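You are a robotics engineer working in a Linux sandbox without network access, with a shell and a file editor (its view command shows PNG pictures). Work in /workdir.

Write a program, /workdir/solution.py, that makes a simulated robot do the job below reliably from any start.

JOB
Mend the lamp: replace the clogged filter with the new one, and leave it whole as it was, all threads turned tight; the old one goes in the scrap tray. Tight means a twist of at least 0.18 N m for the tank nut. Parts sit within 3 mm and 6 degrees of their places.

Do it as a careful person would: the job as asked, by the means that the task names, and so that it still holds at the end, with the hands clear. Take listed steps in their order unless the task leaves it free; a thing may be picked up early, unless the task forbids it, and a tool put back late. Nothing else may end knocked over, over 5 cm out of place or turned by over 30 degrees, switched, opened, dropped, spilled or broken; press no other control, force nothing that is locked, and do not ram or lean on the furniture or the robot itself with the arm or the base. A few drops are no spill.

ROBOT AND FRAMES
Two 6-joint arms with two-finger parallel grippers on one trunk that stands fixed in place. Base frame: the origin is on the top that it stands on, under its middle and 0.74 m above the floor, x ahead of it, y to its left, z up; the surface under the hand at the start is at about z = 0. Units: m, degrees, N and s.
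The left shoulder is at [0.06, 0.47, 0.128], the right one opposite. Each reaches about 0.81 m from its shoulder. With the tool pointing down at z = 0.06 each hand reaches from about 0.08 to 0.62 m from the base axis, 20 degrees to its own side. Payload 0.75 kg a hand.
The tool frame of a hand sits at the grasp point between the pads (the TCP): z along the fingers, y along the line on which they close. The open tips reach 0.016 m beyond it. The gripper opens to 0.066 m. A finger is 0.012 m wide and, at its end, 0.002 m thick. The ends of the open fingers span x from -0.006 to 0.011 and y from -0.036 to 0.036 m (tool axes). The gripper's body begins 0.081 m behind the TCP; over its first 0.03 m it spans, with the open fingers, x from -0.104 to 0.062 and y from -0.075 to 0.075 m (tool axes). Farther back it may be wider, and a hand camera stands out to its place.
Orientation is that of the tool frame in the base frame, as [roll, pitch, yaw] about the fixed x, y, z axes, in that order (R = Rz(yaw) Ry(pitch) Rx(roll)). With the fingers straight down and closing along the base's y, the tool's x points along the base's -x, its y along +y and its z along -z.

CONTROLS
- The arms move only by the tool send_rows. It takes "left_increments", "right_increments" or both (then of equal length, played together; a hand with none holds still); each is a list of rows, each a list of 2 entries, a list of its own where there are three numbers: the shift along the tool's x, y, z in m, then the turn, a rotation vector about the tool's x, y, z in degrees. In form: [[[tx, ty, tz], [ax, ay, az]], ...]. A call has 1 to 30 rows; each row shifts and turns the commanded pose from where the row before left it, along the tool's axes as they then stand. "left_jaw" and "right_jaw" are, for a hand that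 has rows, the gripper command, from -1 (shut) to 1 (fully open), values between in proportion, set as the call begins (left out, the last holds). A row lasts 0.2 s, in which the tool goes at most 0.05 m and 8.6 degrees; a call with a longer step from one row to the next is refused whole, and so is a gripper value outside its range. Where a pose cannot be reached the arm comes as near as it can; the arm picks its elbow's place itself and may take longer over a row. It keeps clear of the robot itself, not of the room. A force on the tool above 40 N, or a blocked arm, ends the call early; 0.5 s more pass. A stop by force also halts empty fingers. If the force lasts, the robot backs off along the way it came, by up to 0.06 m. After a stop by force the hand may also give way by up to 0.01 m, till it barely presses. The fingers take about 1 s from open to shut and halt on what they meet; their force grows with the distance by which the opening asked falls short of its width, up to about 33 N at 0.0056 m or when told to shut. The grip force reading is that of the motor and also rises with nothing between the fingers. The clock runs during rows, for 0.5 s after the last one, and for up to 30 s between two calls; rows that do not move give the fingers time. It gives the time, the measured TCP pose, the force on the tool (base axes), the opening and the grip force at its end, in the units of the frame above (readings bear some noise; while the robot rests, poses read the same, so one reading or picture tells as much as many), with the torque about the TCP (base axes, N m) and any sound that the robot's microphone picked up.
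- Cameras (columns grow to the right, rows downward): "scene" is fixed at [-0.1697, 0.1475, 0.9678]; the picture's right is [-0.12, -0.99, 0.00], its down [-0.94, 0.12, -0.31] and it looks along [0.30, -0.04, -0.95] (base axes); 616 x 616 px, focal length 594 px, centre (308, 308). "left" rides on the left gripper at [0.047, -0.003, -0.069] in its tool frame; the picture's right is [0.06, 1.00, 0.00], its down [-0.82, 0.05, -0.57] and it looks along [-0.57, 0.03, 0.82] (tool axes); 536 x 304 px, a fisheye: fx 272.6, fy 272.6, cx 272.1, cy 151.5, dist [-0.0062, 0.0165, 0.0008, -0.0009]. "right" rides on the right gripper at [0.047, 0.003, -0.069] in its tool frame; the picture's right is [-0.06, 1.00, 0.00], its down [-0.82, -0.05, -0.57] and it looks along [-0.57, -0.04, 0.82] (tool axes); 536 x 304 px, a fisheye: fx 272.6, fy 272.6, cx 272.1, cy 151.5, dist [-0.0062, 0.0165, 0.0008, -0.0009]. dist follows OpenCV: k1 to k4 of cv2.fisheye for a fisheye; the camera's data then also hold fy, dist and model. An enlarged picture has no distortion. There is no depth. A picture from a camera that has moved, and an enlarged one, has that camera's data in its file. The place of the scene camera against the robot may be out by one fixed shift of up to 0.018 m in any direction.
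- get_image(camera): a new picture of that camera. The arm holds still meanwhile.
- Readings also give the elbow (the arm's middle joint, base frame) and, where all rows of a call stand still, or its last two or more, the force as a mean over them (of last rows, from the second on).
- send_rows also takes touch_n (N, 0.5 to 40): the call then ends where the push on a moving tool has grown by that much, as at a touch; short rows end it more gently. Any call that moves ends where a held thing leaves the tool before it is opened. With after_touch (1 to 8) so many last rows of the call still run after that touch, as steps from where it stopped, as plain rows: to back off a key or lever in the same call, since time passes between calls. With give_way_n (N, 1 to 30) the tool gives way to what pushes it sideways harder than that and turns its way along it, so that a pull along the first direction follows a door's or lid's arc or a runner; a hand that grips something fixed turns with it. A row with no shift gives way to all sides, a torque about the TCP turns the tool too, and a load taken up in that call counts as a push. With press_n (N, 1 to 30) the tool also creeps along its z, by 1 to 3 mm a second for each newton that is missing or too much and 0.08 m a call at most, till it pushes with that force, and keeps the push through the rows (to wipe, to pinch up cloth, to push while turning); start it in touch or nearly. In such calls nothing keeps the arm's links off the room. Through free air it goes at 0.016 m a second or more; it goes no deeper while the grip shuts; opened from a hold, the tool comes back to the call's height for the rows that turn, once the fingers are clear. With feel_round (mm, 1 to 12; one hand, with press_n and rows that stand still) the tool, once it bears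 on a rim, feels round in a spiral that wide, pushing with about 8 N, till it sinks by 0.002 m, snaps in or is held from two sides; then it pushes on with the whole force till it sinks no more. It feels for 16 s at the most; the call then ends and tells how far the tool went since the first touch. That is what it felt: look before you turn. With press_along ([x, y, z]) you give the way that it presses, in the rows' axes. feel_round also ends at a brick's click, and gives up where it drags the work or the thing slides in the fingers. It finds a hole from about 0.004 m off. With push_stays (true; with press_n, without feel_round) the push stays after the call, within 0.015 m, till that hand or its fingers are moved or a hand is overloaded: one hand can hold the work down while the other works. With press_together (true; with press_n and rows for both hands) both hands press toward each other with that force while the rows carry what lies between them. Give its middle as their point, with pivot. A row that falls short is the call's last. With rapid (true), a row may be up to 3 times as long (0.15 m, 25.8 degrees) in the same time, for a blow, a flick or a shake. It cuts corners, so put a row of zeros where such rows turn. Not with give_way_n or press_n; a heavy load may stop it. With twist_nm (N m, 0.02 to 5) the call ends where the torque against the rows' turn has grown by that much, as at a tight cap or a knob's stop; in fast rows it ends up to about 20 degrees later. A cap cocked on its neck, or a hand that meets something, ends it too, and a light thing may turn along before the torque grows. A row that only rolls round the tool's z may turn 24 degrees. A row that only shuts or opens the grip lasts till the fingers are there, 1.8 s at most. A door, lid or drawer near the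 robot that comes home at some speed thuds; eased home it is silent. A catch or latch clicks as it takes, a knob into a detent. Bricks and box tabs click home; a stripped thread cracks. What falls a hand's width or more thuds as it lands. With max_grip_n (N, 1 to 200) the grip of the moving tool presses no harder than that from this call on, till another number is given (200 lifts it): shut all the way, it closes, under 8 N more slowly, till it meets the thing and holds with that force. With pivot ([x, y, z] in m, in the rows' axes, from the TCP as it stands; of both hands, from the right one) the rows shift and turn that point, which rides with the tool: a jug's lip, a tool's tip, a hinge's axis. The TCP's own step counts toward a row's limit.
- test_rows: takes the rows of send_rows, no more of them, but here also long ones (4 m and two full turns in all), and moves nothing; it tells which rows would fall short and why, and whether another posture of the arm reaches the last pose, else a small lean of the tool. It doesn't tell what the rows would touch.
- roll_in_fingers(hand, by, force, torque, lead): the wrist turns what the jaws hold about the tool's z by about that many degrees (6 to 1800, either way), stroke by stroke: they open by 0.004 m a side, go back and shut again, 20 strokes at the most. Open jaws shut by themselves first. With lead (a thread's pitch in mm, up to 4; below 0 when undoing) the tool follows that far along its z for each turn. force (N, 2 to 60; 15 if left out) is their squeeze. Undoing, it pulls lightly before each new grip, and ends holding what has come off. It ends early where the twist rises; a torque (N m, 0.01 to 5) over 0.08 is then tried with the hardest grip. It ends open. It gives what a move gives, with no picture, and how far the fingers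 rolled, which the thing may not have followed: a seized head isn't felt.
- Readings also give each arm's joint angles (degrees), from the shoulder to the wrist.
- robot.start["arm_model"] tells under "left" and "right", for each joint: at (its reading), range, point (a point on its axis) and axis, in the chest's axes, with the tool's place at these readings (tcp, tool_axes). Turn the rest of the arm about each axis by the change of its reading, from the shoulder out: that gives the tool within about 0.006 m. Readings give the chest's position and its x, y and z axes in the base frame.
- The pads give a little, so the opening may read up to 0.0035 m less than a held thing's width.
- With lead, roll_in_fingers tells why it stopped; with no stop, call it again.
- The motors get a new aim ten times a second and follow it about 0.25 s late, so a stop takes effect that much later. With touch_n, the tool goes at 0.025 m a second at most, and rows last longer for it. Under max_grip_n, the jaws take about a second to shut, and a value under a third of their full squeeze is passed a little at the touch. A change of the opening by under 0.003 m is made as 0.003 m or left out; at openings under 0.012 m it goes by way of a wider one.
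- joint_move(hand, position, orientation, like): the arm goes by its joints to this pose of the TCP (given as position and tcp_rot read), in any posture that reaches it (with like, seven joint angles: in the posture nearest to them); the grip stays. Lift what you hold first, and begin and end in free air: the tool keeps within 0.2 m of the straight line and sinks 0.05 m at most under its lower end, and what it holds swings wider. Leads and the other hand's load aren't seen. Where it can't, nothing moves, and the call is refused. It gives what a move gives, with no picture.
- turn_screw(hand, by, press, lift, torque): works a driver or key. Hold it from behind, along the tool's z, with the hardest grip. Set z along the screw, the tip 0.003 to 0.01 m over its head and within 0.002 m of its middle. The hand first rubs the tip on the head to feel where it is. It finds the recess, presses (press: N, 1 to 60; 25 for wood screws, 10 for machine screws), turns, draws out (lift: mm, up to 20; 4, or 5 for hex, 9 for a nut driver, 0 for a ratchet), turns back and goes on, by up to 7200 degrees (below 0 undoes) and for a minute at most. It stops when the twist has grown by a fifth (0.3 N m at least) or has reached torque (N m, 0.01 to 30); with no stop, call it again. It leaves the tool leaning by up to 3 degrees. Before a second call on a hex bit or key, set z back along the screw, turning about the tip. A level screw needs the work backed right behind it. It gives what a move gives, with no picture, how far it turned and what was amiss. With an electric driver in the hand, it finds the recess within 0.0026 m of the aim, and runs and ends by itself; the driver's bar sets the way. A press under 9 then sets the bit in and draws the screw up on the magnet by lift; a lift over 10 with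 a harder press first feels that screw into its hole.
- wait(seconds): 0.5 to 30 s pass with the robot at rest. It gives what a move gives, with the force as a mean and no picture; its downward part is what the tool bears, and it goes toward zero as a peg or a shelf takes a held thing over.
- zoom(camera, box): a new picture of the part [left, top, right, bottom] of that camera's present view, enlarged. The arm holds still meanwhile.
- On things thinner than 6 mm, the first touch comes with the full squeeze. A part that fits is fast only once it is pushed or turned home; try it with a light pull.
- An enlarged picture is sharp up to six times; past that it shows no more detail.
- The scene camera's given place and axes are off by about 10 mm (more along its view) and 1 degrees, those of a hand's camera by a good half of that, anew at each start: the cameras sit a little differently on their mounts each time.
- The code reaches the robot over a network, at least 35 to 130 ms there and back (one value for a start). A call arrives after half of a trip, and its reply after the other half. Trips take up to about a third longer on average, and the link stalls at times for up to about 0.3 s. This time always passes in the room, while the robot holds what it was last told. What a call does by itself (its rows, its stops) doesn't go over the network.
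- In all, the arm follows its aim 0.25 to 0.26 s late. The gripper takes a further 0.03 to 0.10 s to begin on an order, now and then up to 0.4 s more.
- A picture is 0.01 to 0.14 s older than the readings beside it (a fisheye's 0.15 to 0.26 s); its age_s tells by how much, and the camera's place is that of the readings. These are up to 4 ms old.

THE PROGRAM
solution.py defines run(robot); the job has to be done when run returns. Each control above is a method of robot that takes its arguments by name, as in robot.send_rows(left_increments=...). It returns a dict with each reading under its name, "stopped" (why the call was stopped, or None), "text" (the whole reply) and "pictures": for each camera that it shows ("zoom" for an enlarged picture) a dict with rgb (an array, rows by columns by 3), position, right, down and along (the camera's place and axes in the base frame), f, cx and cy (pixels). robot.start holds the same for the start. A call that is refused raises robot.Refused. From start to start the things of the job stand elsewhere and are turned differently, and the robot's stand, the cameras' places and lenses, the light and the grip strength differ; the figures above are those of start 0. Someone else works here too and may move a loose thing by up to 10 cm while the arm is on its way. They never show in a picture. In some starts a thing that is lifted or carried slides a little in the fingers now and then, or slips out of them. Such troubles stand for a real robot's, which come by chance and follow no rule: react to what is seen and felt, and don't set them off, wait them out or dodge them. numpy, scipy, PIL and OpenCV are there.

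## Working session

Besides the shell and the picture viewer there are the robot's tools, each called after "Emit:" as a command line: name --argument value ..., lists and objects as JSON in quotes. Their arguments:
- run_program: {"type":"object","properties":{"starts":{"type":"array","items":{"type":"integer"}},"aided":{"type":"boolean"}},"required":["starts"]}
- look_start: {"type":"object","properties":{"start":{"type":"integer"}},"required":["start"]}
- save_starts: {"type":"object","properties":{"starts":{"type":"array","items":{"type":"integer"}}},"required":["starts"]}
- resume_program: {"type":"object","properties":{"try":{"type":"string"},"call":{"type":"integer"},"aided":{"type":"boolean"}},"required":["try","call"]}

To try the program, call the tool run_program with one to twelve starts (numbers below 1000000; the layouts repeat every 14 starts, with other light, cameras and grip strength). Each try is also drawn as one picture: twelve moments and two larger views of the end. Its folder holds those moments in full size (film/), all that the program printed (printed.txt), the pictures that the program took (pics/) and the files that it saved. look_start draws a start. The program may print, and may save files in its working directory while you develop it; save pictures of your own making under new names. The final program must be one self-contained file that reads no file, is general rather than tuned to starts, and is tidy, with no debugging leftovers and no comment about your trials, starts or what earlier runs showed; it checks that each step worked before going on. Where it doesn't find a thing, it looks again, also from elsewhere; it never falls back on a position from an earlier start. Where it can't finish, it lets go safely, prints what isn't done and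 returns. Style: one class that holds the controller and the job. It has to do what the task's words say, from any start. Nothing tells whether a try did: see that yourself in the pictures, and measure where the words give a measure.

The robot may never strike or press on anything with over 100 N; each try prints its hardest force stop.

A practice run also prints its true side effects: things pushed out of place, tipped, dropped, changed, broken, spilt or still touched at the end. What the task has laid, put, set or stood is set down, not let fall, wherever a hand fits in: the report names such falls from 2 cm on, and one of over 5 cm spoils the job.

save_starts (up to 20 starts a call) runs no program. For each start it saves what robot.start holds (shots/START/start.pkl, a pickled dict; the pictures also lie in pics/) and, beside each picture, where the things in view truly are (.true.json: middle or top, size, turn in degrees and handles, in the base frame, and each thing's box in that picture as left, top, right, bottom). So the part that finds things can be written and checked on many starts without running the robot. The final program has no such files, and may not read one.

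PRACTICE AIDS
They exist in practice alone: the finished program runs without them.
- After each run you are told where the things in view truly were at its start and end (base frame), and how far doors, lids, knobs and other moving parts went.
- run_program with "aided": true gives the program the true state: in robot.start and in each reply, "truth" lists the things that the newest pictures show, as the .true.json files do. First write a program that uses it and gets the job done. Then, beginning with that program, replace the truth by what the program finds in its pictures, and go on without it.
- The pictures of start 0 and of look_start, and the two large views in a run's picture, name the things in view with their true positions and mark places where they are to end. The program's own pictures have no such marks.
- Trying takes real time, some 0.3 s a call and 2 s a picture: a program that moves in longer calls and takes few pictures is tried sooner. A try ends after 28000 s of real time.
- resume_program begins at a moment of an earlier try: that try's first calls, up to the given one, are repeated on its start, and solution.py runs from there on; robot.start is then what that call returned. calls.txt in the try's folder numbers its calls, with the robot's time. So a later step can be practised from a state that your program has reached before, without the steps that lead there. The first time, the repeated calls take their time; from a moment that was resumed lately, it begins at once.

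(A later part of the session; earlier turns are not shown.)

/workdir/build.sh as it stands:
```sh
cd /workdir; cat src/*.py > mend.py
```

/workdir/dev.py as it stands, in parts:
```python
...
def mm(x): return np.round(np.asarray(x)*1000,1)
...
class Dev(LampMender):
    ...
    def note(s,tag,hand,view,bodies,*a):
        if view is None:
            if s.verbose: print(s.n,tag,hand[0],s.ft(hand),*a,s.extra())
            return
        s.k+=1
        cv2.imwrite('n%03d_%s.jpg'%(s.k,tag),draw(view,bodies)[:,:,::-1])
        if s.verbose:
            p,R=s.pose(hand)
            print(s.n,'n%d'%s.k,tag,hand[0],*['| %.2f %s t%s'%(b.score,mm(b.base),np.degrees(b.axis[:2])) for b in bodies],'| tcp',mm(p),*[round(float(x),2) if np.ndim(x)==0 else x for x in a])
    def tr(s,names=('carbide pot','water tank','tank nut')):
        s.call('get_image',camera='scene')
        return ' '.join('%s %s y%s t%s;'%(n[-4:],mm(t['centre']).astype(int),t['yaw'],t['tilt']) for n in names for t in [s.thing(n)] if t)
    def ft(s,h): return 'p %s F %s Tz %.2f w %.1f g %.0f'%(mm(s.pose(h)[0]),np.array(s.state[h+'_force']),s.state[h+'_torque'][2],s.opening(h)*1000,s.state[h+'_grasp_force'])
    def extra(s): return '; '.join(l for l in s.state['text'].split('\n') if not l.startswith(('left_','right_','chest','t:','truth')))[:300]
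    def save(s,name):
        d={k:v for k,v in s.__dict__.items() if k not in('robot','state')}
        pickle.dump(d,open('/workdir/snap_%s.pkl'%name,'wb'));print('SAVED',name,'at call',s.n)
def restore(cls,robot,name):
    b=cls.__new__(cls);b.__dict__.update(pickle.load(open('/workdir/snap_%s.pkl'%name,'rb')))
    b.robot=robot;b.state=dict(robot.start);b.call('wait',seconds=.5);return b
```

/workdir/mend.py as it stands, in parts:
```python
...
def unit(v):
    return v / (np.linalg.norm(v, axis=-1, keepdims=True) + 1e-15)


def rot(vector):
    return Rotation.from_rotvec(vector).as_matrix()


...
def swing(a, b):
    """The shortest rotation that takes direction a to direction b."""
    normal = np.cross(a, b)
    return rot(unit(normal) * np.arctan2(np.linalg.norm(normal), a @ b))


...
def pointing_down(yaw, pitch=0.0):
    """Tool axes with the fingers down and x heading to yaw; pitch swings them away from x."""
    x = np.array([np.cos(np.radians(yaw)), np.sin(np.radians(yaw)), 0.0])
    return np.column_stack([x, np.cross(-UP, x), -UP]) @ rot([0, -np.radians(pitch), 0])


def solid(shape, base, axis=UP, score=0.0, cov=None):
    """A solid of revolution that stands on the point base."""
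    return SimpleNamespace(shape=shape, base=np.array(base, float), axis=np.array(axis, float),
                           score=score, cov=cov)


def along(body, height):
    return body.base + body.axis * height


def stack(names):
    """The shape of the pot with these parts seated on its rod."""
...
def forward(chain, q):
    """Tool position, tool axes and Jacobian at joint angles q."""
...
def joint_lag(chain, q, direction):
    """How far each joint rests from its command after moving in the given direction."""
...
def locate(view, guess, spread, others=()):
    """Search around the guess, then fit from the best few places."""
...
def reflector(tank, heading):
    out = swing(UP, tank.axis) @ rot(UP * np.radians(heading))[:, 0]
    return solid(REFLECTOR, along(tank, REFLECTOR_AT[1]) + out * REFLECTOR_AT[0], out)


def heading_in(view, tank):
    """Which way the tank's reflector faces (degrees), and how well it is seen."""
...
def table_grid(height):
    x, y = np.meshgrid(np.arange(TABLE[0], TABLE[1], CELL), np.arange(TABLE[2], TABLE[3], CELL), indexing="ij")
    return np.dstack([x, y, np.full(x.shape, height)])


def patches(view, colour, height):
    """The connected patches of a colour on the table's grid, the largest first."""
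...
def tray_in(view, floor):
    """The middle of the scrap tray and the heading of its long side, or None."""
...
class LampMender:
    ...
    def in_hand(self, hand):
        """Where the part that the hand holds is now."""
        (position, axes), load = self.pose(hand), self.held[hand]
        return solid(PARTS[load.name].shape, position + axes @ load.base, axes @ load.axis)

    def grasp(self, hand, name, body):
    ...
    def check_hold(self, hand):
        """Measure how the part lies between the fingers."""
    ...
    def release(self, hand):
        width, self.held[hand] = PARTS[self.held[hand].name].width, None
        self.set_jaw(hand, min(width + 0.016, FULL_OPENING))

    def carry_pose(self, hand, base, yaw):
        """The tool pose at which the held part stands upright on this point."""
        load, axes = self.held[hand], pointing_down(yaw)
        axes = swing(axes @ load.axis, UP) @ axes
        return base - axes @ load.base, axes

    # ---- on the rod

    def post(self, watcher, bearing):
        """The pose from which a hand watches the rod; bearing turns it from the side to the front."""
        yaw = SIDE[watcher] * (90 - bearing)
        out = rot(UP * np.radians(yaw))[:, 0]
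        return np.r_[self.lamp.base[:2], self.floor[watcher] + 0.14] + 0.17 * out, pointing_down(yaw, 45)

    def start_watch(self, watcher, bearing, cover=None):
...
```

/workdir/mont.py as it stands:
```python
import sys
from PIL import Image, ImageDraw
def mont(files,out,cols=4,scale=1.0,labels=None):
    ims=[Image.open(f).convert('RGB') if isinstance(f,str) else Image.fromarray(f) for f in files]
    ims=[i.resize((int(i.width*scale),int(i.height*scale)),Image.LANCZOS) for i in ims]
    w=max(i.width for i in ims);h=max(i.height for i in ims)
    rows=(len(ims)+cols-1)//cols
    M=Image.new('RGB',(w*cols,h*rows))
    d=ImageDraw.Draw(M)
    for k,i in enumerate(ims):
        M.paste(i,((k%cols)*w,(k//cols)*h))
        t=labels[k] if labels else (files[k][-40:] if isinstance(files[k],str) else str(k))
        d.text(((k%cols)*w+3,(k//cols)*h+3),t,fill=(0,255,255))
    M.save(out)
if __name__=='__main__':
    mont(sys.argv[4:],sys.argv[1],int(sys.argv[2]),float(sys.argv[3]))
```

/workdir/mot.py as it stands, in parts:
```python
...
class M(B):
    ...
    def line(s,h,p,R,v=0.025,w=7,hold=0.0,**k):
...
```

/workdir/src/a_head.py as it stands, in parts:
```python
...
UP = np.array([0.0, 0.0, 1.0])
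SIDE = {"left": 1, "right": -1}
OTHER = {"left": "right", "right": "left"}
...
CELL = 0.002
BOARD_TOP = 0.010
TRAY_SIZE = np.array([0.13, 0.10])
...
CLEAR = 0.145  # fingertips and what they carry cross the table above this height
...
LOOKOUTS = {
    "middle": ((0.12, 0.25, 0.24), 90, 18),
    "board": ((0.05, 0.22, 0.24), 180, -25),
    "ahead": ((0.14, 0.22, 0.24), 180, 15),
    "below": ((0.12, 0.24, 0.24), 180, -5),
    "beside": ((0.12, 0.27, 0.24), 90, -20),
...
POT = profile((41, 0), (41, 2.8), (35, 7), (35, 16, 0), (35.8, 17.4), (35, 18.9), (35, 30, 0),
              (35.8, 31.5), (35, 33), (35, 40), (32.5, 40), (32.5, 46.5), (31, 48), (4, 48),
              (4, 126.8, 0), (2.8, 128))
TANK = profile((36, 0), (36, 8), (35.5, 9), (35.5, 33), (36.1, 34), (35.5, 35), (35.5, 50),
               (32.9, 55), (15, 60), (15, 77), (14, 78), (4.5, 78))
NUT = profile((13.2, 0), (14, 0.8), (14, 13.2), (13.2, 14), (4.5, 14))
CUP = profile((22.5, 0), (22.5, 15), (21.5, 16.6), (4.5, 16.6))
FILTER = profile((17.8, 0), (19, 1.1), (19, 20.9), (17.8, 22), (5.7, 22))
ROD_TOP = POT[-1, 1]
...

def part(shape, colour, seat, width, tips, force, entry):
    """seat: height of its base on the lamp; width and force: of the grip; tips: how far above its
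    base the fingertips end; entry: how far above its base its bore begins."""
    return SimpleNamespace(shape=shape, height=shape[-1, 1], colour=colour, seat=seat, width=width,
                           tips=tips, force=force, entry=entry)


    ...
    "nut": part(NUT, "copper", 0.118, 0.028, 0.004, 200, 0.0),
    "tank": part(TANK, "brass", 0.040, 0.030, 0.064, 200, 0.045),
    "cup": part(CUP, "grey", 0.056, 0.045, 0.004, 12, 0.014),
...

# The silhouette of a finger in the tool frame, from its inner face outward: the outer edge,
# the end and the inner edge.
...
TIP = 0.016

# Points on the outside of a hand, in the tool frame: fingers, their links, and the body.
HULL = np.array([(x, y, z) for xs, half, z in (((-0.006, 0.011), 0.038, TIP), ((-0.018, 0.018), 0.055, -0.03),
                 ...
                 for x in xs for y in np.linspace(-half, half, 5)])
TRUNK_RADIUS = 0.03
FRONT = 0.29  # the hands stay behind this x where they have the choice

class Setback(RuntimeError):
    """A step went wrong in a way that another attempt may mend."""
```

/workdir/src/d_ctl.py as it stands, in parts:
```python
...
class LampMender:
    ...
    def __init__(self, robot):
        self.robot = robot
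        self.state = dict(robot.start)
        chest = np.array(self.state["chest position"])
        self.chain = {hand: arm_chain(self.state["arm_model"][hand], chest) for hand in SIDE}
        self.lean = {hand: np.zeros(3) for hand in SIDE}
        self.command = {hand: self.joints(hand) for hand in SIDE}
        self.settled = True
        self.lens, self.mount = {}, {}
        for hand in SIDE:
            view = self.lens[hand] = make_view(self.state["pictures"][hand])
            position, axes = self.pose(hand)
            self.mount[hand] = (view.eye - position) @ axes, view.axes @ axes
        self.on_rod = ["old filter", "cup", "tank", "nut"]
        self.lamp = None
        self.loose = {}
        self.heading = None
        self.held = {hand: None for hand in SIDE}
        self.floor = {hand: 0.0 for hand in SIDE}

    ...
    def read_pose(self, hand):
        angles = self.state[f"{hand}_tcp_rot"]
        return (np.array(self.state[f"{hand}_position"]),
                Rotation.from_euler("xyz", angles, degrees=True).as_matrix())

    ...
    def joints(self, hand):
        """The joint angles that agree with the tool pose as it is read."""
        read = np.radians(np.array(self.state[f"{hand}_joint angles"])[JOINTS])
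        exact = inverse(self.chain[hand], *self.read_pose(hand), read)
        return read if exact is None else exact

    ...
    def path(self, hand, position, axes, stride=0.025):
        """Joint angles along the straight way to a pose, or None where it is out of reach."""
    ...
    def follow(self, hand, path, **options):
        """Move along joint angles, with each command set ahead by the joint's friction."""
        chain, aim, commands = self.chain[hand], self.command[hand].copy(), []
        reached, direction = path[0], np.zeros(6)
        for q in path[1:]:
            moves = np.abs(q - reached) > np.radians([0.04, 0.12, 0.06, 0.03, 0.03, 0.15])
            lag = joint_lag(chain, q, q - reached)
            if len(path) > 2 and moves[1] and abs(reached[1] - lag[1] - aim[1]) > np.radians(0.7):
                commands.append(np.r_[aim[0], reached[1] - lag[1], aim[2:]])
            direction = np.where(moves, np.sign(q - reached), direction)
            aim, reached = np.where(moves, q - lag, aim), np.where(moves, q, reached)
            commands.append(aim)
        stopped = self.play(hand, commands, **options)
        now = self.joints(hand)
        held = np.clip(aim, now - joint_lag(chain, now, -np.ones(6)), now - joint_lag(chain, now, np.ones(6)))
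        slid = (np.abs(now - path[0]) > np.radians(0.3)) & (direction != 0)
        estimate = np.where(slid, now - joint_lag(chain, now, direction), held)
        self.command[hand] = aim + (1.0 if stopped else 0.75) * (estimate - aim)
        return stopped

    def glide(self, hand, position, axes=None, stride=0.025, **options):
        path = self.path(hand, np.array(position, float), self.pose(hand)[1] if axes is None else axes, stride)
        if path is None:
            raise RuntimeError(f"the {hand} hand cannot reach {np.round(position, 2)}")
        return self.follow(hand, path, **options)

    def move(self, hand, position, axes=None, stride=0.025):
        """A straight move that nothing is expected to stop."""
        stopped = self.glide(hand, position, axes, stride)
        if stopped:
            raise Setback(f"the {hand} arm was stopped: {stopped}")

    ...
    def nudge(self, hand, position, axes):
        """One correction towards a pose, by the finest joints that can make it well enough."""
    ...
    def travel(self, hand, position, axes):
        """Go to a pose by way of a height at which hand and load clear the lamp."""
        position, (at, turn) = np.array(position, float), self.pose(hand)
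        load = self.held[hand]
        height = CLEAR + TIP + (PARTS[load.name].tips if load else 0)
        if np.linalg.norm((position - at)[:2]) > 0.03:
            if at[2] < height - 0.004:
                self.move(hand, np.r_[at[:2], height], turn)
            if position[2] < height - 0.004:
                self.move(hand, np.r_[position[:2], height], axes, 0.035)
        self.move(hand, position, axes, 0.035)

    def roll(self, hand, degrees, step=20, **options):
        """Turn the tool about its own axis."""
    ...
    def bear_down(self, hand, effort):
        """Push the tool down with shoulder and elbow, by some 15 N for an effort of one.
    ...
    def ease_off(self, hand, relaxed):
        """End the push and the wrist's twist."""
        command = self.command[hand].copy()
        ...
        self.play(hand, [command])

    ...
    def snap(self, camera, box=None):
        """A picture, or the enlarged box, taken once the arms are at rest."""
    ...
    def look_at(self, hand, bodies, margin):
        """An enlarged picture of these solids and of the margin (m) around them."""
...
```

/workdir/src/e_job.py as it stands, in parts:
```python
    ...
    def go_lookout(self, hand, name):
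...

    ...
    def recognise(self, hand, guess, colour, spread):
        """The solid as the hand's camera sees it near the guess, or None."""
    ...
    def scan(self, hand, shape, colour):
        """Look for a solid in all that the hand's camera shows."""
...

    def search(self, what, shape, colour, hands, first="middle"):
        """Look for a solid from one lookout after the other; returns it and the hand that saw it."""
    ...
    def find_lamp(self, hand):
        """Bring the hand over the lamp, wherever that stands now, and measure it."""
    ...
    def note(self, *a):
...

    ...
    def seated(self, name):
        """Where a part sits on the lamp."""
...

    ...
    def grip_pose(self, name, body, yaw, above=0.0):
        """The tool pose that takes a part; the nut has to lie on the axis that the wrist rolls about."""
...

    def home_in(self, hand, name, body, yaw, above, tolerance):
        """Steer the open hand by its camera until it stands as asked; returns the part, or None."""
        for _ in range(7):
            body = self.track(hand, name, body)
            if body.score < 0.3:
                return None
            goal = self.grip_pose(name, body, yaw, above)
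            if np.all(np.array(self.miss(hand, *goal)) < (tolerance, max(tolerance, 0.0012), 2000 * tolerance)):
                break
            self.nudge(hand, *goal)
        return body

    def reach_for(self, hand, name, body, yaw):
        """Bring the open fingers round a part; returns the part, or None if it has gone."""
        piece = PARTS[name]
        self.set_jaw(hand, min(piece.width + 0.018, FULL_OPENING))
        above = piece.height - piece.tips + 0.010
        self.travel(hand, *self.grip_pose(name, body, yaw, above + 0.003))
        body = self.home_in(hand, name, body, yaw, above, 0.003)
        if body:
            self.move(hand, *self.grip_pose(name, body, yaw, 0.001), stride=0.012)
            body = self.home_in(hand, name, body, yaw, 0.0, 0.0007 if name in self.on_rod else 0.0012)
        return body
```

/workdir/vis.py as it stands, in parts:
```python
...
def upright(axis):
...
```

View /workdir/m1.png

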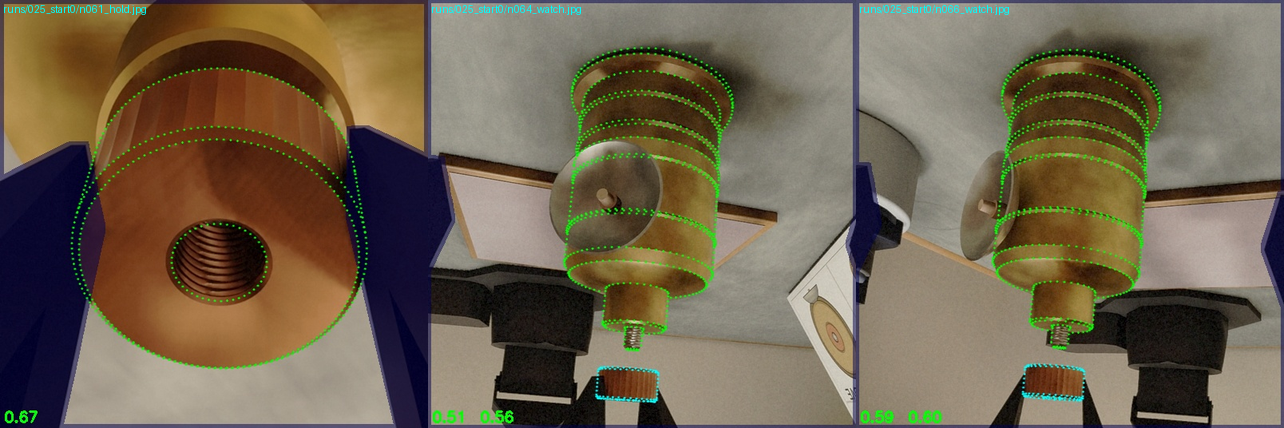

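```bash
cd /workdir && python3 - <<'E'
p='src/a_head.py';s=open(p).read()
s=s.replace('0.064, 200, 0.045)','0.064, 200, 0.033)')
i=s.index('# Points on the outside');j=s.index('TRUNK_RADIUS')
s=s[:i]+'''# Points on the outside of a hand, in the tool frame: fingers, their links, camera and body.
HULL = np.array([(x, y, z) for xs, half, z in (((-0.006, 0.011), 0.038, TIP), ((-0.018, 0.018), 0.055, -0.03),
                                               ((0.035, 0.07), 0.02, -0.06),
                                               ((-0.104, -0.05, 0, 0.062), 0.075, -0.081))
                 for x in xs for y in np.linspace(-half, half, 5)])
'''+s[j:]
s=s.replace('''

class Setback''','''
STROKE = (120, 240)  # the yaws between which a hand turns the nut
THREAD = 0.008  # the nut comes free this far above its seat
TIGHT = 0.38  # the wrist's torque reading that is aimed at; it includes the joint's own friction


class Setback''')
open(p,'w').write(s)

p='src/b_geom.py';s=open(p).read()
s=s.replace('''def solid(''','''def yaw_of(axes):
    """The heading of the tool's x, in degrees from 0 to 360."""
    return np.degrees(np.arctan2(axes[0, 1], -axes[1, 1])) * -1 % 360


def solid(''',1).replace('np.degrees(np.arctan2(axes[0, 1], -axes[1, 1])) * -1 % 360','np.degrees(np.arctan2(axes[0, 1], -axes[1, 1])) % 360')
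open(p,'w').write(s)

p='src/d_ctl.py';s=open(p).read()
s=s.replace('''                self.move(hand, np.r_[at[:2], height], turn)
''','''                self.move(hand, np.r_[at[:2], height], turn)
            if abs(yaw_of(axes) - yaw_of(turn)) > 150:
                self.move(hand, np.r_[(at + position)[:2] / 2, max(height, at[2])], pointing_down(180), 0.035)
''')
s=s.replace('''        self.heading = None
''','''        self.spots = {}
        self.tray = None
        self.heading = None
''')
s=s.replace('''    def glide(self''','''    def reaches(self, hand, position, axes):
        """Whether the hand gets to a pose from where it is, with a little to spare."""
        out = unit(position - self.chain[hand].points[1])
        return self.path(hand, position + 0.012 * out, axes, 0.06) is not None

    def clearance(self, position, axes, ignore=None):
        """How far a hand at this pose stays from the trunk, the lamp and the loose parts."""
        points = position + HULL @ axes.T
        things = [(np.zeros(3), TRUNK_RADIUS, 1.0)]
        things += [(self.lamp.base, 0.05, 0.135)] * (ignore != "lamp")
        things += [(body.base, PARTS[name].spread, body.base[2] + PARTS[name].height)
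                   for name, body in self.loose.items() if name != ignore]
        gaps = [np.where(points[:, 2] < top + 0.012, np.linalg.norm((points - base)[:, :2], axis=1) - radius, 1)
                for base, radius, top in things]
        return min(np.min(gaps), np.min(np.where(points[:, 1] < 0.08, FRONT - points[:, 0], 1)))

    def glide(self''')
open(p,'w').write(s)
p='src/a_head.py';s=open(p).read()
i=s.index('def part(');j=s.index('# The silhouette')
s=s[:i]+'''def part(shape, colour, seat, spread, width, tips, force, entry):
    """seat: height of its base on the lamp; spread: radius of the room it takes; width and force:
    of the grip; tips and entry: how far above its base the fingertips end and its bore begins."""
    return SimpleNamespace(shape=shape, height=shape[-1, 1], colour=colour, seat=seat, spread=spread,
                           width=width, tips=tips, force=force, entry=entry)


PARTS = {
    "nut": part(NUT, "copper", 0.118, 0.014, 0.028, 0.004, 200, 0.0),
    "tank": part(TANK, "brass", 0.040, 0.052, 0.030, 0.064, 200, 0.033),
    "cup": part(CUP, "grey", 0.056, 0.023, 0.045, 0.004, 12, 0.014),
    "old filter": part(FILTER, "dark", 0.048, 0.019, 0.038, 0.007, 8, 0.0),
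    "new filter": part(FILTER, "white", 0.048, 0.019, 0.038, 0.007, 8, 0.0),
}

'''+s[j:]
open(p,'w').write(s)

p='src/f_hold.py';s=open(p).read()
s=s[:s.index('    # ---- on the rod')]
s+='''    def best_yaw(self, hand, pose_at, ignore):
        """The yaw at which the hand has most room, as near to straight ahead as may be."""
        def merit(yaw):
            pose = pose_at(yaw)
            return min(self.clearance(*pose, ignore), 0.02) - abs(yaw - 180) * 2e-5 - (not self.reaches(hand, *pose))
        return max(range(90, 271, 15), key=merit)

    # ---- on the table

    def find_part(self, hand, name):
        """Bring the hand over a loose part, wherever that is now, and measure it."""
        piece = PARTS[name]
        for _ in range(3):
            guess = self.loose.get(name)
            if guess:
                self.travel(hand, np.r_[guess.base[:2] - (0.01, 0), CLEAR + 0.03], pointing_down(180))
                body = self.recognise(hand, guess, piece.colour, (0.01, 0.008, 5))
                if body:
                    self.loose[name] = body
                    return body
            self.loose[name] = (guess and self.scan(hand, piece.shape, piece.colour)
                                or self.search(name, piece.shape, piece.colour, [hand, OTHER[hand]], "board")[0])
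        raise Setback(f"the {name} is not to be seen from above")

    def pick_up(self, hand, name):
        body = self.find_part(hand, name)
        yaw = self.best_yaw(hand, lambda yaw: self.grip_pose(name, body, yaw), name)
        self.grasp(hand, name, self.reach_for(hand, name, body, yaw))
        del self.loose[name]
        self.move(hand, self.pose(hand)[0] + 0.025 * UP)
        self.check_hold(hand)

    def free_spot(self, hand, name):
        """A place on the hand's board, as far from the other things as the board allows."""
        height = self.floor[hand] + BOARD_TOP
        grid = table_grid(height)
        for lookout in ("board", "below", "beside"):
            self.go_lookout(hand, lookout)
            for mat in patches(self.snap(hand), "red", height):
                if mat.sum() * CELL ** 2 > 1.5 * TRAY_SIZE.prod() and grid[mat][:, 1].mean() * SIDE[hand] > 0:
                    room = cv2.distanceTransform(mat.astype(np.uint8), cv2.DIST_L2, 5)[::4, ::4] * CELL
                    room -= PARTS[name].shape[0, 0]
                    spots, room = grid[::4, ::4][room > 0], room[room > 0]
                    others = np.array([grid[mat].mean(0)] * (not self.loose) + [b.base for b in self.loose.values()])
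                    merits = []
                    for spot, margin in zip(spots, room):
                        pose = self.grip_pose(name, solid(PARTS[name].shape, spot), 180)
                        gaps = [np.linalg.norm((spot - body.base)[:2]) - PARTS[name].spread - PARTS[other].spread
                                for other, body in self.loose.items()]
                        merits.append(min(margin, self.clearance(*pose) - 0.01, *gaps, 0.016)
                                      + 0.05 * np.linalg.norm(others - spot, axis=1).min())
                    for spot in spots[np.argsort(merits)[::-1]]:
                        if self.reaches(hand, *self.grip_pose(name, solid(PARTS[name].shape, spot), 180)):
                            return spot
        raise Setback(f"no free place for the {name} is to be seen")

    def set_down(self, hand, spot, yaw):
        """Lower the held part until it stands, let go and rise."""
        name = self.held[hand].name
        position, axes = self.carry_pose(hand, spot, yaw)
        self.travel(hand, position + 0.022 * UP, axes)
        self.check_hold(hand)
        position, axes = self.carry_pose(hand, spot, yaw)
        for _ in range(3):
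            stopped = self.glide(hand, position - 0.016 * UP, axes, 0.003, touch_n=5)
            self.note("touch", hand, None, [], self.pose(hand)[0][2] - position[2])
            if not stopped or self.pose(hand)[0][2] < position[2] + 0.008:
                break
        self.loose[name] = self.in_hand(hand)
        self.release(hand)
        self.move(hand, self.pose(hand)[0] + (PARTS[name].height - PARTS[name].tips + 0.025) * UP, stride=0.012)
        body = self.recognise(hand, self.loose[name], PARTS[name].colour, (0.004, 0.005, 4))
        if not body:
            raise Setback(f"the {name} does not stand where it was put")
        self.loose[name] = body

    def find_tray(self, hand):
        """Measure the scrap tray from beside it, where a load does not hide it."""
        for lookout in ("ahead", *LOOKOUTS):
            if not self.tray:
                self.go_lookout(hand, lookout)
                self.tray = tray_in(self.snap(hand), self.floor[hand])
            if self.tray:
                self.travel(hand, self.tray.middle + (-0.025, 0.09 * SIDE[hand], 0.22), pointing_down(180))
                self.tray = tray_in(self.snap(hand), self.floor[hand])
                if self.tray:
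                    return self.tray
        raise Setback("the scrap tray is not to be seen")

    # ---- on the rod

    def post(self, watcher, bearing):
        """The pose from which a hand watches the rod; bearing turns it from the side to the front."""
        yaw = SIDE[watcher] * (90 - bearing)
        out = rot(UP * np.radians(yaw))[:, 0]
        return np.r_[self.lamp.base[:2], self.floor[watcher] + 0.14] + 0.17 * out, pointing_down(yaw, 45)

    def bearings(self, watcher):
        """Two bearings, 35 degrees apart, at which the watching hand has room; the sideways one last."""
        def merit(bearing):
            return min(self.clearance(*self.post(watcher, b), "lamp") for b in (bearing, bearing + 35))
        first = max(range(0, -36, -5), key=lambda bearing: min(merit(bearing), 0.03))
        return sorted((first, first + 35), key=abs, reverse=True)

    def start_watch(self, watcher, bearing):
        """Post the watching hand, and let it measure the lamp at rest."""
        self.travel(watcher, *self.post(watcher, bearing))
        guess = solid(stack(self.on_rod), np.r_[self.lamp.base[:2], self.floor[watcher]])
        self.rest = self.recognise(watcher, guess, "brass", (0.012, 0.008, 3))
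        if not self.rest:
            raise Setback("the lamp is not where it was")

    def expect(self, height, spread):
        """Begin to follow the held part's misfit: its sideways offset from the rod, its height on
        the lamp and its tilt against the rod."""
        self.misfit = np.array([0, 0, height, 0, 0])
        self.doubt = np.diag([spread] * 3 + [np.radians(2)] * 2) ** 2

    def watch(self, hand, touching):
        """Let the other hand measure the misfit; returns the lamp as it sees it.  While the part
        touches the rod, a lean of the lamp counts as the part's own."""
        piece, rest, misfit = PARTS[self.held[hand].name], self.rest, self.misfit
        lamp = solid(stack([name for name in self.on_rod if PARTS[name] is not piece]), rest.base, rest.axis)
        body = solid(piece.shape, along(rest, misfit[2]) + np.r_[misfit[:2], 0], unit(rest.axis + np.r_[misfit[3:], 0]))
        for spread in (float(np.clip(np.sqrt(self.doubt.diagonal()[:3].max()), 0.002, 0.01)), 0.012):
            view = self.look_at(OTHER[hand], [lamp, body], 0.004 + 2 * spread)
            found = locate(view, body, (spread, spread, 3))
            if found.score > 0.3:
                break
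        body, lamp = found, locate(view, lamp, (0.002, 0.002, 1.5), [found])
        if min(body.score, lamp.score) < 0.25:
            self.note("lost", OTHER[hand], view, [lamp, body])
            raise Setback(f"the {self.held[hand].name} and the lamp are not seen as expected")
        if not touching:
            self.rest = lamp
        rod = solid(POT, lamp.base, self.rest.axis)
        height = (body.base - rod.base) @ rod.axis
        seen = np.r_[(body.base - along(rod, height))[:2], height, (body.axis - rod.axis)[:2]]
        sight = unit(body.base - view.eye)
        noise = np.diag([0.0002] * 3 + [np.radians(0.4)] * 2) ** 2
        noise[:3, :3] += np.outer(sight, sight) * 0.004 ** 2
        noise[3:, 3:] += np.outer(sight[:2], sight[:2]) * np.radians(2) ** 2
        gain = self.doubt @ np.linalg.inv(self.doubt + noise)
        self.misfit, self.doubt = misfit + gain @ (seen - misfit), self.doubt - gain @ self.doubt
        self.note("watch", OTHER[hand], view, [lamp, body], seen[:3] * 1000, np.degrees(seen[3:]), self.misfit[:3] * 1000, np.degrees(self.misfit[3:]))
        return lamp

    def steer(self, hand, height):
        """Move the held part so as to undo its misfit and bring it to this height."""
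        before, (position, axes) = self.in_hand(hand), self.pose(hand)
        shift = np.array([0, 0, height]) - self.misfit[:3]
        turn = swing(before.axis, unit(before.axis - np.r_[self.misfit[3:], 0]))
        goal = before.base + shift + turn @ (position - before.base), turn @ axes
        if np.linalg.norm(shift) < 0.004:
            self.nudge(hand, *goal)
        else:
            self.move(hand, *goal, stride=0.005)
        after = self.in_hand(hand)
        self.misfit = self.misfit + np.r_[after.base - before.base, (after.axis - before.axis)[:2]]
        drift = 0.0003 + 0.04 * np.linalg.norm(shift)
        self.doubt = self.doubt + np.diag([drift, drift, 3 * drift] + [np.radians(0.4)] * 2) ** 2

    def centre(self, hand, height, tolerance):
        """Hold the part over the rod at this height; returns whether it is centred and upright."""
        entry = PARTS[self.held[hand].name].entry
        for _ in range(8):
            self.watch(hand, False)
            offset, tilt = self.misfit[:2] + entry * self.misfit[3:], np.degrees(np.linalg.norm(self.misfit[3:]))
            if np.linalg.norm(offset) < tolerance and abs(self.misfit[2] - height) < 0.002 and tilt < 1.2:
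                return True
            self.steer(hand, height)
        return np.linalg.norm(offset) < 2 * tolerance

    def slide_up(self, hand):
        """Draw the held part off the rod, in steps that keep it in line."""
        for _ in range(16):
            lamp = self.watch(hand, True)
            if self.misfit[2] > ROD_TOP + 0.006:
                return
            lifted = (lamp.base - self.rest.base) @ self.rest.axis
            self.steer(hand, self.misfit[2] + (-lifted if lifted > 0.003 else 0.018))
        raise Setback(f"the {self.held[hand].name} sticks on the rod")

    def slide_down(self, hand, seat):
        """Lead the held part down the rod to this height, in steps that keep it in line."""
        step, stalls = 0.008, 0
        while self.misfit[2] > seat + 0.001:
            before = self.misfit[2]
            goal = max(before - step, seat - 0.002)
            self.steer(hand, goal)
            self.watch(hand, True)
            stalled = before - self.misfit[2] < 0.4 * (before - goal)
            step, stalls = (0.006, stalls + 1) if stalled else (min(step + 0.005, 0.018), 0)
            if stalls == 2 and self.misfit[2] > seat + 0.002:
                raise Setback(f"the {self.held[hand].name} does not go down the rod")
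            if stalls == 2:
                return

    def rise_clear(self, hand):
        position = self.pose(hand)[0]
        self.move(hand, np.r_[position[:2], max(position[2] + 0.01, CLEAR + TIP + 0.005)], stride=0.012)

    def lamp_yaw(self, hand, name):
        return self.best_yaw(hand, lambda yaw: self.grip_pose(name, self.seated(name), yaw), "lamp")

    def take_off(self, hand, name):
        self.find_lamp(hand)
        if name == "tank":
            self.heading = self.measure_heading(hand, self.seated(name))
        self.start_watch(OTHER[hand], self.bearings(OTHER[hand])[-1])
        if name == "nut":
            self.unscrew(hand)
        else:
            self.grasp(hand, name, self.reach_for(hand, name, self.seated(name), self.lamp_yaw(hand, name)))
            self.expect(PARTS[name].seat, 0.001)
        self.on_rod.remove(name)
        self.slide_up(hand)
        self.check_hold(hand)

    def put_on(self, hand, yaw):
        """Thread the held part onto the rod and lead it down to where it rests."""
        name, watcher = self.held[hand].name, OTHER[hand]
        piece, (oblique, sideways) = PARTS[name], self.bearings(watcher)
        self.start_watch(watcher, oblique)
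        self.travel(hand, *self.carry_pose(hand, np.r_[self.lamp.base[:2], self.floor[hand] + CLEAR], yaw))
        self.check_hold(hand)
        self.expect(CLEAR, 0.01)
        hover = ROD_TOP - piece.entry + 0.004
        self.centre(hand, ROD_TOP + 0.008, 0.002)
        self.centre(hand, hover, 0.001)
        self.start_watch(watcher, sideways)
        if not self.centre(hand, hover, 0.0005):
            raise Setback(f"the {name} cannot be centred over the rod")
        self.slide_down(hand, piece.seat + THREAD * (name == "nut"))

    def measure_heading(self, hand, tank):
        """Which way the tank's reflector faces, or None where no view shows it clearly."""
        for yaw in (180, 180 - 60 * SIDE[hand], 180 + 60 * SIDE[hand]):
            axes = pointing_down(yaw)
            pose = along(tank, 0.15) + 0.022 * axes[:, 0], axes
            if self.reaches(hand, *pose) and self.clearance(*pose, "lamp") > -0.01:
                self.travel(hand, *pose)
                view = self.look_at(hand, [tank], 0.02)
                tank = locate(view, tank, (0.003, 0.003, 2))
                heading, score = heading_in(view, tank)
                self.note("heading", hand, view, [tank, reflector(tank, heading)], heading, score)
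                if score > 0.19:
                    return heading
        return None

    # ---- the nut

    def stroke(self, hand, nut, degrees, effort, **options):
        """Grip the nut, hold the lamp down by it and turn; returns why the turn stopped."""
        self.grasp(hand, "nut", nut)
        relaxed = self.bear_down(hand, effort)
        stopped = self.roll(hand, degrees, **options)
        self.note("stroke", hand, None, [])
        self.ease_off(hand, relaxed)
        return stopped

    def regrip(self, hand, nut, yaw):
        """Let go of the nut and stand ready for the next stroke."""
        self.release(hand)
        self.roll(hand, yaw_of(self.pose(hand)[1]) - yaw, 23)
        return self.home_in(hand, "nut", nut, yaw, 0.0, 0.0008)

    def height_on_lamp(self, body):
        return (body.base - self.lamp.base) @ self.lamp.axis

    def unscrew(self, hand):
        """Undo the nut until it lifts off the tank; ends holding it."""
        nut = self.reach_for(hand, "nut", self.seated("nut"), STROKE[0])
        for count in range(32):
            self.stroke(hand, nut, STROKE[0] - STROKE[1], 0.3 if count else 0.6)
            if self.height_on_lamp(nut) > PARTS["nut"].seat + THREAD - 0.002:
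                self.expect(self.height_on_lamp(nut), 0.001)
                self.watch(hand, True)
                height = self.misfit[2]
                self.steer(hand, height + 0.005)
                self.watch(hand, True)
                if self.misfit[2] > height + 0.0015:
                    return
                self.steer(hand, height)
            nut = self.regrip(hand, nut, STROKE[0])
        raise Setback("the nut does not come off")

'''
open(p,'w').write(s)
p='src/e_job.py';s=open(p).read()
s=s.replace('''            if body.score < 0.3:
                return None
''','''            if body.score < 0.3:
                raise Setback(f"the {name} is not where it was")
''').replace("; returns the part, or None.\"\"\"\n        for _ in range(7)","; returns the part.\"\"\"\n        for _ in range(7)")
i=s.index('        body = self.home_in(hand, name, body, yaw, above, 0.003)')
s=s[:i]+'''        body = self.home_in(hand, name, body, yaw, above, 0.003)
        self.move(hand, *self.grip_pose(name, body, yaw, 0.001), stride=0.012)
        return self.home_in(hand, name, body, yaw, 0.0, 0.0008 if name in self.on_rod else 0.0012)

'''
s=s.replace('"""Bring the open fingers round a part; returns the part, or None if it has gone."""','"""Bring the open fingers round a part; returns the part as it is then seen."""')
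open(p,'w').write(s)
p='dev.py';s=open(p).read()
s=s.replace("""            print(s.n,'n%d'%s.k,tag,hand[0],*['| %.2f %s t%s'%(b.score,mm(b.base),np.degrees(b.axis[:2])) for b in bodies],'| tcp',mm(p),""","""            if tag=='watch': print(s.n,'n%d'%s.k,'W %.2f %.2f'%(bodies[0].score,bodies[1].score),'lamp',mm(bodies[0].base-s.rest.base),np.degrees(bodies[0].axis-s.rest.axis)[:2],'seen',*a,'Fz %.0f'%s.state[OTHER[hand]+'_force'][2]);return
            print(s.n,'n%d'%s.k,tag,hand[0],*['| %.2f %s t%s'%(b.score,mm(b.base),np.degrees(b.axis[:2])) for b in bodies],""")
s=s.replace("b.__dict__.update(pickle","b.spots={};b.tray=None;b.__dict__.update(pickle")
open(p,'w').write(s)
E
sh build.sh; python3 -c "
from mend import *
for y in (90,120,180,240,270): print(yaw_of(pointing_down(y,45)))"
cat > solution.py <<'E'
import sys
sys.path.insert(0,'/workdir')
from dev import *
def run(robot):
    b=restore(Dev,robot,'off-20');h='right';b.verbose=True;b.on_rod.remove('nut')
    b.set_down(h,np.array([.08,-.28,.01]),180);print(b.tr(['tank nut']))
    for name,tn in(('tank','water tank'),('cup','filter cup')):
        spot=b.free_spot(h,name);print('SPOT',mm(spot))
        b.take_off(h,name);print(b.tr(['carbide pot',tn]))
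        b.set_down(h,spot,180);print(b.tr([tn]))
    b.save('bare')
E
```

```text
90.0
119.99999999999999
180.0
240.0
270.0
```

Emit:
resume_program --try "025_start0" --call 22 --aided true

```text
start 0: the program crashed; ended at 64 s after 15 calls; force stops 0; side effects: none; picture: runs/026_start0/film.png
truly, at the start (base frame, m): carbide pot middle [0.166, -0.025, 0.064], turned -160.0 degrees; filter middle [0.009, 0.206, 0.021], turned -47.0 degrees; water tank middle [0.164, -0.02, 0.079], turned -160.0 degrees; tank nut middle [0.166, -0.025, 0.125], turned -160.0 degrees; scrap tray top [0.317, 0.166, 0.004], turned -103.0 degrees; carbide lamp leaflet middle [0.424, -0.16, 0.133], turned -83.0 degrees; scrap tray middle [0.317, 0.166, 0.011], turned -103.0 degrees; carbide lamp parts board middle [0.134, -0.235, 0.005], turned -99.0 degrees; carbide lamp parts board middle [0.076, 0.23, 0.005], turned -83.0 degrees
truly, at the end (base frame, m): carbide pot middle [0.166, -0.025, 0.064], turned -160.0 degrees; filter middle [0.009, 0.206, 0.021], turned -47.0 degrees; water tank middle [0.164, -0.02, 0.079], turned -160.0 degrees; tank nut middle [0.166, -0.025, 0.125], turned -160.0 degrees; scrap tray top [0.317, 0.166, 0.004], turned -103.0 degrees; carbide lamp parts board middle [0.134, -0.235, 0.005], turned -99.0 degrees; carbide lamp parts board middle [0.076, 0.23, 0.005], turned -83.0 degrees; scrap tray middle [0.317, 0.166, 0.011], turned -103.0 degrees; carbide lamp leaflet middle [0.424, -0.16, 0.133], turned -83.0 degrees
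346 n67 hold r | 0.21 [  63.4 -265.   411.4] t[-17.4  -5.9] [1.4 3.2 3. ]
347 touch r p [  53.5 -269.4  427.2] F [-3.8  4.7 10.5] Tz -0.20 w 66.0 g 0 0.3971841852442394 right hand out of reach, approached as far as the arm can: row 2 (row 2: joint 5 at its end (1 is at the shoulder); short by 0.032 m and 2.0 degrees); right joints allow a turn about the tool's z of: [70.0, -270.0]; stopped in row 3 (right hand): the force on the tool changed by as much as was asked
352 touch r p [  79.3 -275.9   26.5] F [1.8 4.6 3.5] Tz 0.01 w 66.0 g 0 -0.003515814755760658 right joints allow a turn about the tool's z of: [80.0, -260.0]; stopped in row 19 (right hand): the force on the tool changed by as much as was asked; the commanded pose now lies on the row's line, as far along as the tool got
356 n68 recognise r | 0.20 [  72.3 -269.8    5.6] t[21.9 15.4] 0.99
Traceback (most recent call last):
  File "solution.py", line 6, in run
    b.set_down(h,np.array([.08,-.28,.01]),180);print(b.tr(['tank nut']))
    ~~~~~~~~~~^^^^^^^^^^^^^^^^^^^^^^^^^^^^^^^^
  File "/workdir/mend.py", line 1047, in set_down
    raise Setback(f"the {name} does not stand where it was put")
mend.Setback: the nut does not stand where it was put
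```

```bash
cd /workdir && python3 - <<'E'
p='src/d_ctl.py';s=open(p).read()
old=s[s.index('        now = self.joints(hand)\n        held = np.clip'):s.index('    def reaches(')]
new='''        now = self.joints(hand)
        if stopped:
            at = self.read_pose(hand)[0]
            self.command[hand] = min(commands, key=lambda q: np.linalg.norm(forward(chain, q)[0] - at)).copy()
            return stopped
        held = np.clip(aim, now - joint_lag(chain, now, -np.ones(6)), now - joint_lag(chain, now, np.ones(6)))
        slid = (np.abs(now - path[0]) > np.radians(0.3)) & (direction != 0)
        self.command[hand] = aim + 0.75 * (np.where(slid, now - joint_lag(chain, now, direction), held) - aim)
        return None

'''
s=s.replace(old,new);open(p,'w').write(s)
p='dev.py';s=open(p).read()
s=s.replace("""if not l.startswith(('left_','right_','chest','t:','truth')))[:300]""","""if not l.startswith(('left_','right_','chest','t:','truth')) and 'joints allow' not in l)[:130]""")
open(p,'w').write(s)
E
sh build.sh; tail -3 runs/025_start0/calls.txt
```

```text
339 321.3 s wait
340 321.3 s zoom
341 321.7 s zoom
```

Emit:
resume_program --try "025_start0" --call 341 --aided true

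```text
start 0: the program crashed; ended at 455 s after 126 calls; force stops 0; side effects: none; picture: runs/027_start0/film.png
truly, at the start (base frame, m): carbide pot middle [0.166, -0.025, 0.064], turned -160.0 degrees; filter middle [0.009, 0.206, 0.021], turned -47.0 degrees; water tank middle [0.164, -0.02, 0.079], turned -160.0 degrees; tank nut middle [0.166, -0.025, 0.125], turned -160.0 degrees; scrap tray top [0.317, 0.166, 0.004], turned -103.0 degrees; carbide lamp leaflet middle [0.424, -0.16, 0.133], turned -83.0 degrees; scrap tray middle [0.317, 0.166, 0.011], turned -103.0 degrees; carbide lamp parts board middle [0.134, -0.235, 0.005], turned -99.0 degrees; carbide lamp parts board middle [0.076, 0.23, 0.005], turned -83.0 degrees
truly, at the end (base frame, m): carbide pot middle [0.164, -0.027, 0.064], turned -157.0 degrees; filter middle [0.009, 0.206, 0.021], turned -47.0 degrees; filter cup middle [0.06, -0.221, 0.018], turned -157.0 degrees; water tank middle [0.151, -0.205, 0.049], turned -157.0 degrees; tank nut middle [0.082, -0.287, 0.017], turned -108.0 degrees; clogged filter middle [0.164, -0.027, 0.059], turned -157.0 degrees; scrap tray top [0.317, 0.166, 0.004], turned -103.0 degrees; carbide lamp parts board middle [0.134, -0.235, 0.005], turned -99.0 degrees; carbide lamp parts board middle [0.076, 0.23, 0.005], turned -83.0 degrees; scrap tray middle [0.317, 0.166, 0.011], turned -103.0 degrees; carbide lamp leaflet middle [0.424, -0.16, 0.133], turned -83.0 degrees
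he tool changed by as much as was asked; the commanded pose now lies on the row's li
411 n84 recognise r | 0.63 [ 151.1 -204.4   10.4] t[ 0.4 -0.1] 0.94
tank [ 151 -205   49] y-157.0 t0;
SPOT [  56.  -212.    10.2]
421 n85 recognise r | 0.61 [161.4 -19.7  -0.9] t[0.1 0. ] 0.85
425 n86 recognise l | 0.65 [165.6 -25.2  -2.1] t[-1.7  0.2] 0.91
429 n87 track r | 0.56 [163.1 -20.2  -0.6] t[-1.3  0.2] | 0.67 [162.6 -20.7  54.8] t[-1.1  0.2]
432 n88 track r | 0.55 [162.6 -20.   -0.4] t[-1.2  0.2] | 0.63 [162.2 -20.6  55. ] t[-1.1  0.2]
435 n89 track r | 0.52 [162.6 -19.9   0.2] t[-1.3  0. ] | 0.64 [162.3 -20.5  55.1] t[-1.1  0. ]
438 n90 track r | 0.51 [162.8 -20.1  -0. ] t[-1.3  0. ] | 0.64 [162.5 -20.7  54.9] t[-1.1  0. ]
441 n91 W 0.67 0.45 lamp [-0.  -0.3 -0.3] [ 0.  -0.1] seen [ 0.1 -0.4 56.9] [-0.   1.3] [ 0.1 -0.4 56.9] [0.1 0.7] Fz 3
444 n92 W 0.66 0.49 lamp [-0.1 -0.5  0. ] [-0.1 -0.2] seen [-1.  -1.6 71.4] [2.6 0.6] [-1.2 -0.8 71.7] [1.8 0.3] Fz -8
447 n93 W 0.66 0.44 lamp [-0.2 -0.9  0.1] [-0.1 -0. ] seen [-0.3 -1.4 89.3] [ 0.6 -0.1] [-0.4 -1.4 89.3] [0.3 0.1] Fz -8
450 n94 W 0.69 0.58 lamp [-0.2 -0.9  0.1] [-0. -0.] seen [  0.2  -0.2 107.1] [-0.1  0.5] [  0.2  -0.2 107.1] [0.  0.4] Fz -7
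453 n95 W 0.68 0.59 lamp [-0.2 -0.9  0.1] [-0. -0.] seen [ -0.9  -0.6 125.5] [-0.2 -0.1] [ -0.9  -0.2 125.5] [-0.2 -0.3] Fz -7
456 n96 W 0.66 0.74 lamp [-0.2 -0.9  0.1] [0. 0.] seen [ -0.2  -0.1 144.8] [-0.  -0.1] [ -0.1  -0.3 144.8] [ 0.  -0.2] Fz -8
457 n97 hold r | 0.86 [161.8 -20.1 144.3] t[0.3 0. ] [-0.5 -0.2  0.7]
 pot [164 -27  64] y-157.0 t0;  cup [164 -26 153] y-155.0 t0;
462 n98 hold r | 0.86 [  55.7 -215.3   29.7] t[-0.1  0.1] [-0.1 -0.6 -1.5]
463 touch r p [  57.5 -214.5   26.8] F [ 0.7 -1.8 -1. ] Tz 0.02 w 44.5 g 10 -0.0009487032187490939 stopped in row 9 (right hand): the force on the tool changed by as much as was asked; the commanded pose now lies on the row's lin
467 n99 recognise r | 0.79 [  56.9 -214.4    9.6] t[ 0.6 -0. ] 0.14
Traceback (most recent call last):
  File "solution.py", line 10, in run
    b.set_down(h,spot,180);print(b.tr([tn]))
    ~~~~~~~~~~^^^^^^^^^^^^
  File "/workdir/mend.py", line 1050, in set_down
    raise Setback(f"the {name} does not stand where it was put")
mend.Setback: the cup does not stand where it was put
```

```bash
cd /workdir && d=runs/027_start0; head -32 $d/printed.txt | cut -c1-200; python3 mont.py m1.png 4 0.62 $d/n07[048]* $d/n08[047]* $d/n09[39]*
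```

```text
347 n67 hold r | 0.69 [  78.9 -281.2   31.6] t[-0.   0.3] [-0.2 -0.4 -1. ]
348 touch r p [  80.1 -280.    29.5] F [-0.5 -0.7 -1.9] Tz 0.01 w 26.2 g 33 -0.00040346163027724785 stopped in row 9 (right hand): the force on the tool changed by as much as was asked; the commanded 
352 n68 recognise r | 0.65 [  80.4 -280.5    9.9] t[ 0.5 -0. ] 1.0
 nut [  82 -287   17] y-108.0 t0;
SPOT [ 152.  -204.    10.2]
362 n69 recognise r | 0.53 [161.4 -19.8   0. ] t[0.2 0. ] 0.98
365 n70 heading r | 0.54 [161.2 -19.6  40.4] t[ 0.4 -0. ] | 0.00 [146.8  13.3  71.6] t[-23.3  52.3] 114.0 0.34
369 n71 recognise l | 0.54 [166.2 -25.   -1.4] t[-1.7  0.6] 0.92
373 n72 track r | 0.62 [161.7 -19.9  -0.1] t[0.2 0. ] | 0.67 [161.7 -19.9  39.9] t[ 0.3 -0. ]
376 n73 track r | 0.58 [162.  -19.9  -0.2] t[ 0.2 -0. ] | 0.62 [162.  -19.9  39.8] t[ 0.4 -0.1]
379 n74 track r | 0.58 [161.8 -19.7  -0.2] t[ 0.2 -0. ] | 0.61 [161.7 -19.6  39.7] t[ 0.4 -0.1]
382 n75 W 0.56 0.50 lamp [-0.   0.1 -0.6] [-0.  -0.4] seen [ 0.1  0.9 40.3] [-0.2 -0.7] [ 0.3  0.1 39.9] [-0.2 -0.4] Fz 6
385 n76 W 0.64 0.49 lamp [-0.1  0.  -0.8] [-0.1 -0.6] seen [-1.3 -0.  55.2] [0.4 0.1] [-1.1 -0.7 54.9] [0.3 0.3] Fz -9
388 n77 W 0.65 0.46 lamp [-0.1  0.  -0.6] [-0.1 -0.5] seen [-0.8 -0.8 70.4] [0.5 0.1] [-0.8 -0.9 70.3] [0.4 0.2] Fz -10
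391 n78 W 0.63 0.44 lamp [-0.1  0.  -0.6] [-0.1 -0.5] seen [ 0.  -0.7 88.9] [-0. -0.] [ 0.  -0.8 88.9] [-0.1  0.2] Fz -8
394 n79 W 0.64 0.46 lamp [-0.1  0.  -0.6] [-0.1 -0.5] seen [ -0.3  -1.  106.9] [ 0.3 -0.5] [ -0.3  -0.6 107. ] [ 0.2 -0. ] Fz -9
397 n80 W 0.64 0.50 lamp [-0.1 -0.1 -0.6] [-0.1 -0.5] seen [  1.2   0.3 125.6] [-0.3 -0.3] [  1.2   0.5 125.7] [-0.3 -0.1] Fz -9
400 n81 W 0.62 0.46 lamp [-0.2 -0.  -0.5] [-0.  -0.5] seen [ -0.1   0.6 144.3] [ 0.3 -0.6] [ -0.    0.3 144.2] [ 0.2 -0.3] Fz -10
401 n82 hold r | 0.76 [161.7 -20.7 143.8] t[0.6 0.4] [-0.1 -0.2 -0. ]
 pot [164 -26  64] y-157.0 t0; tank [163 -21 183] y-157.0 t0;
406 n83 hold r | 0.53 [ 150.3 -206.6   31.8] t[0.2 0.1] [-0.2  0.2 -1.4]
407 touch r p [ 152.7 -204.    88.5] F [ 1.2 -2.8  1.7] Tz 0.03 w 29.5 g 33 -3.907784394691083e-05 stopped in row 10 (right hand): the force on the tool changed by as much as was asked; the commanded 
411 n84 recognise r | 0.63 [ 151.1 -204.4   10.4] t[ 0.4 -0.1] 0.94
tank [ 151 -205   49] y-157.0 t0;
SPOT [  56.  -212.    10.2]
421 n85 recognise r | 0.61 [161.4 -19.7  -0.9] t[0.1 0. ] 0.85
425 n86 recognise l | 0.65 [165.6 -25.2  -2.1] t[-1.7  0.2] 0.91
429 n87 track r | 0.56 [163.1 -20.2  -0.6] t[-1.3  0.2] | 0.67 [162.6 -20.7  54.8] t[-1.1  0.2]
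432 n88 track r | 0.55 [162.6 -20.   -0.4] t[-1.2  0.2] | 0.63 [162.2 -20.6  55. ] t[-1.1  0.2]
435 n89 track r | 0.52 [162.6 -19.9   0.2] t[-1.3  0. ] | 0.64 [162.3 -20.5  55.1] t[-1.1  0. ]
438 n90 track r | 0.51 [162.8 -20.1  -0. ] t[-1.3  0. ] | 0.64 [162.5 -20.7  54.9] t[-1.1  0. ]
441 n91 W 0.67 0.45 lamp [-0.  -0.3 -0.3] [ 0.  -0.1] seen [ 0.1 -0.4 56.9] [-0.   1.3] [ 0.1 -0.4 56.9] [0.1 0.7] Fz 3
```

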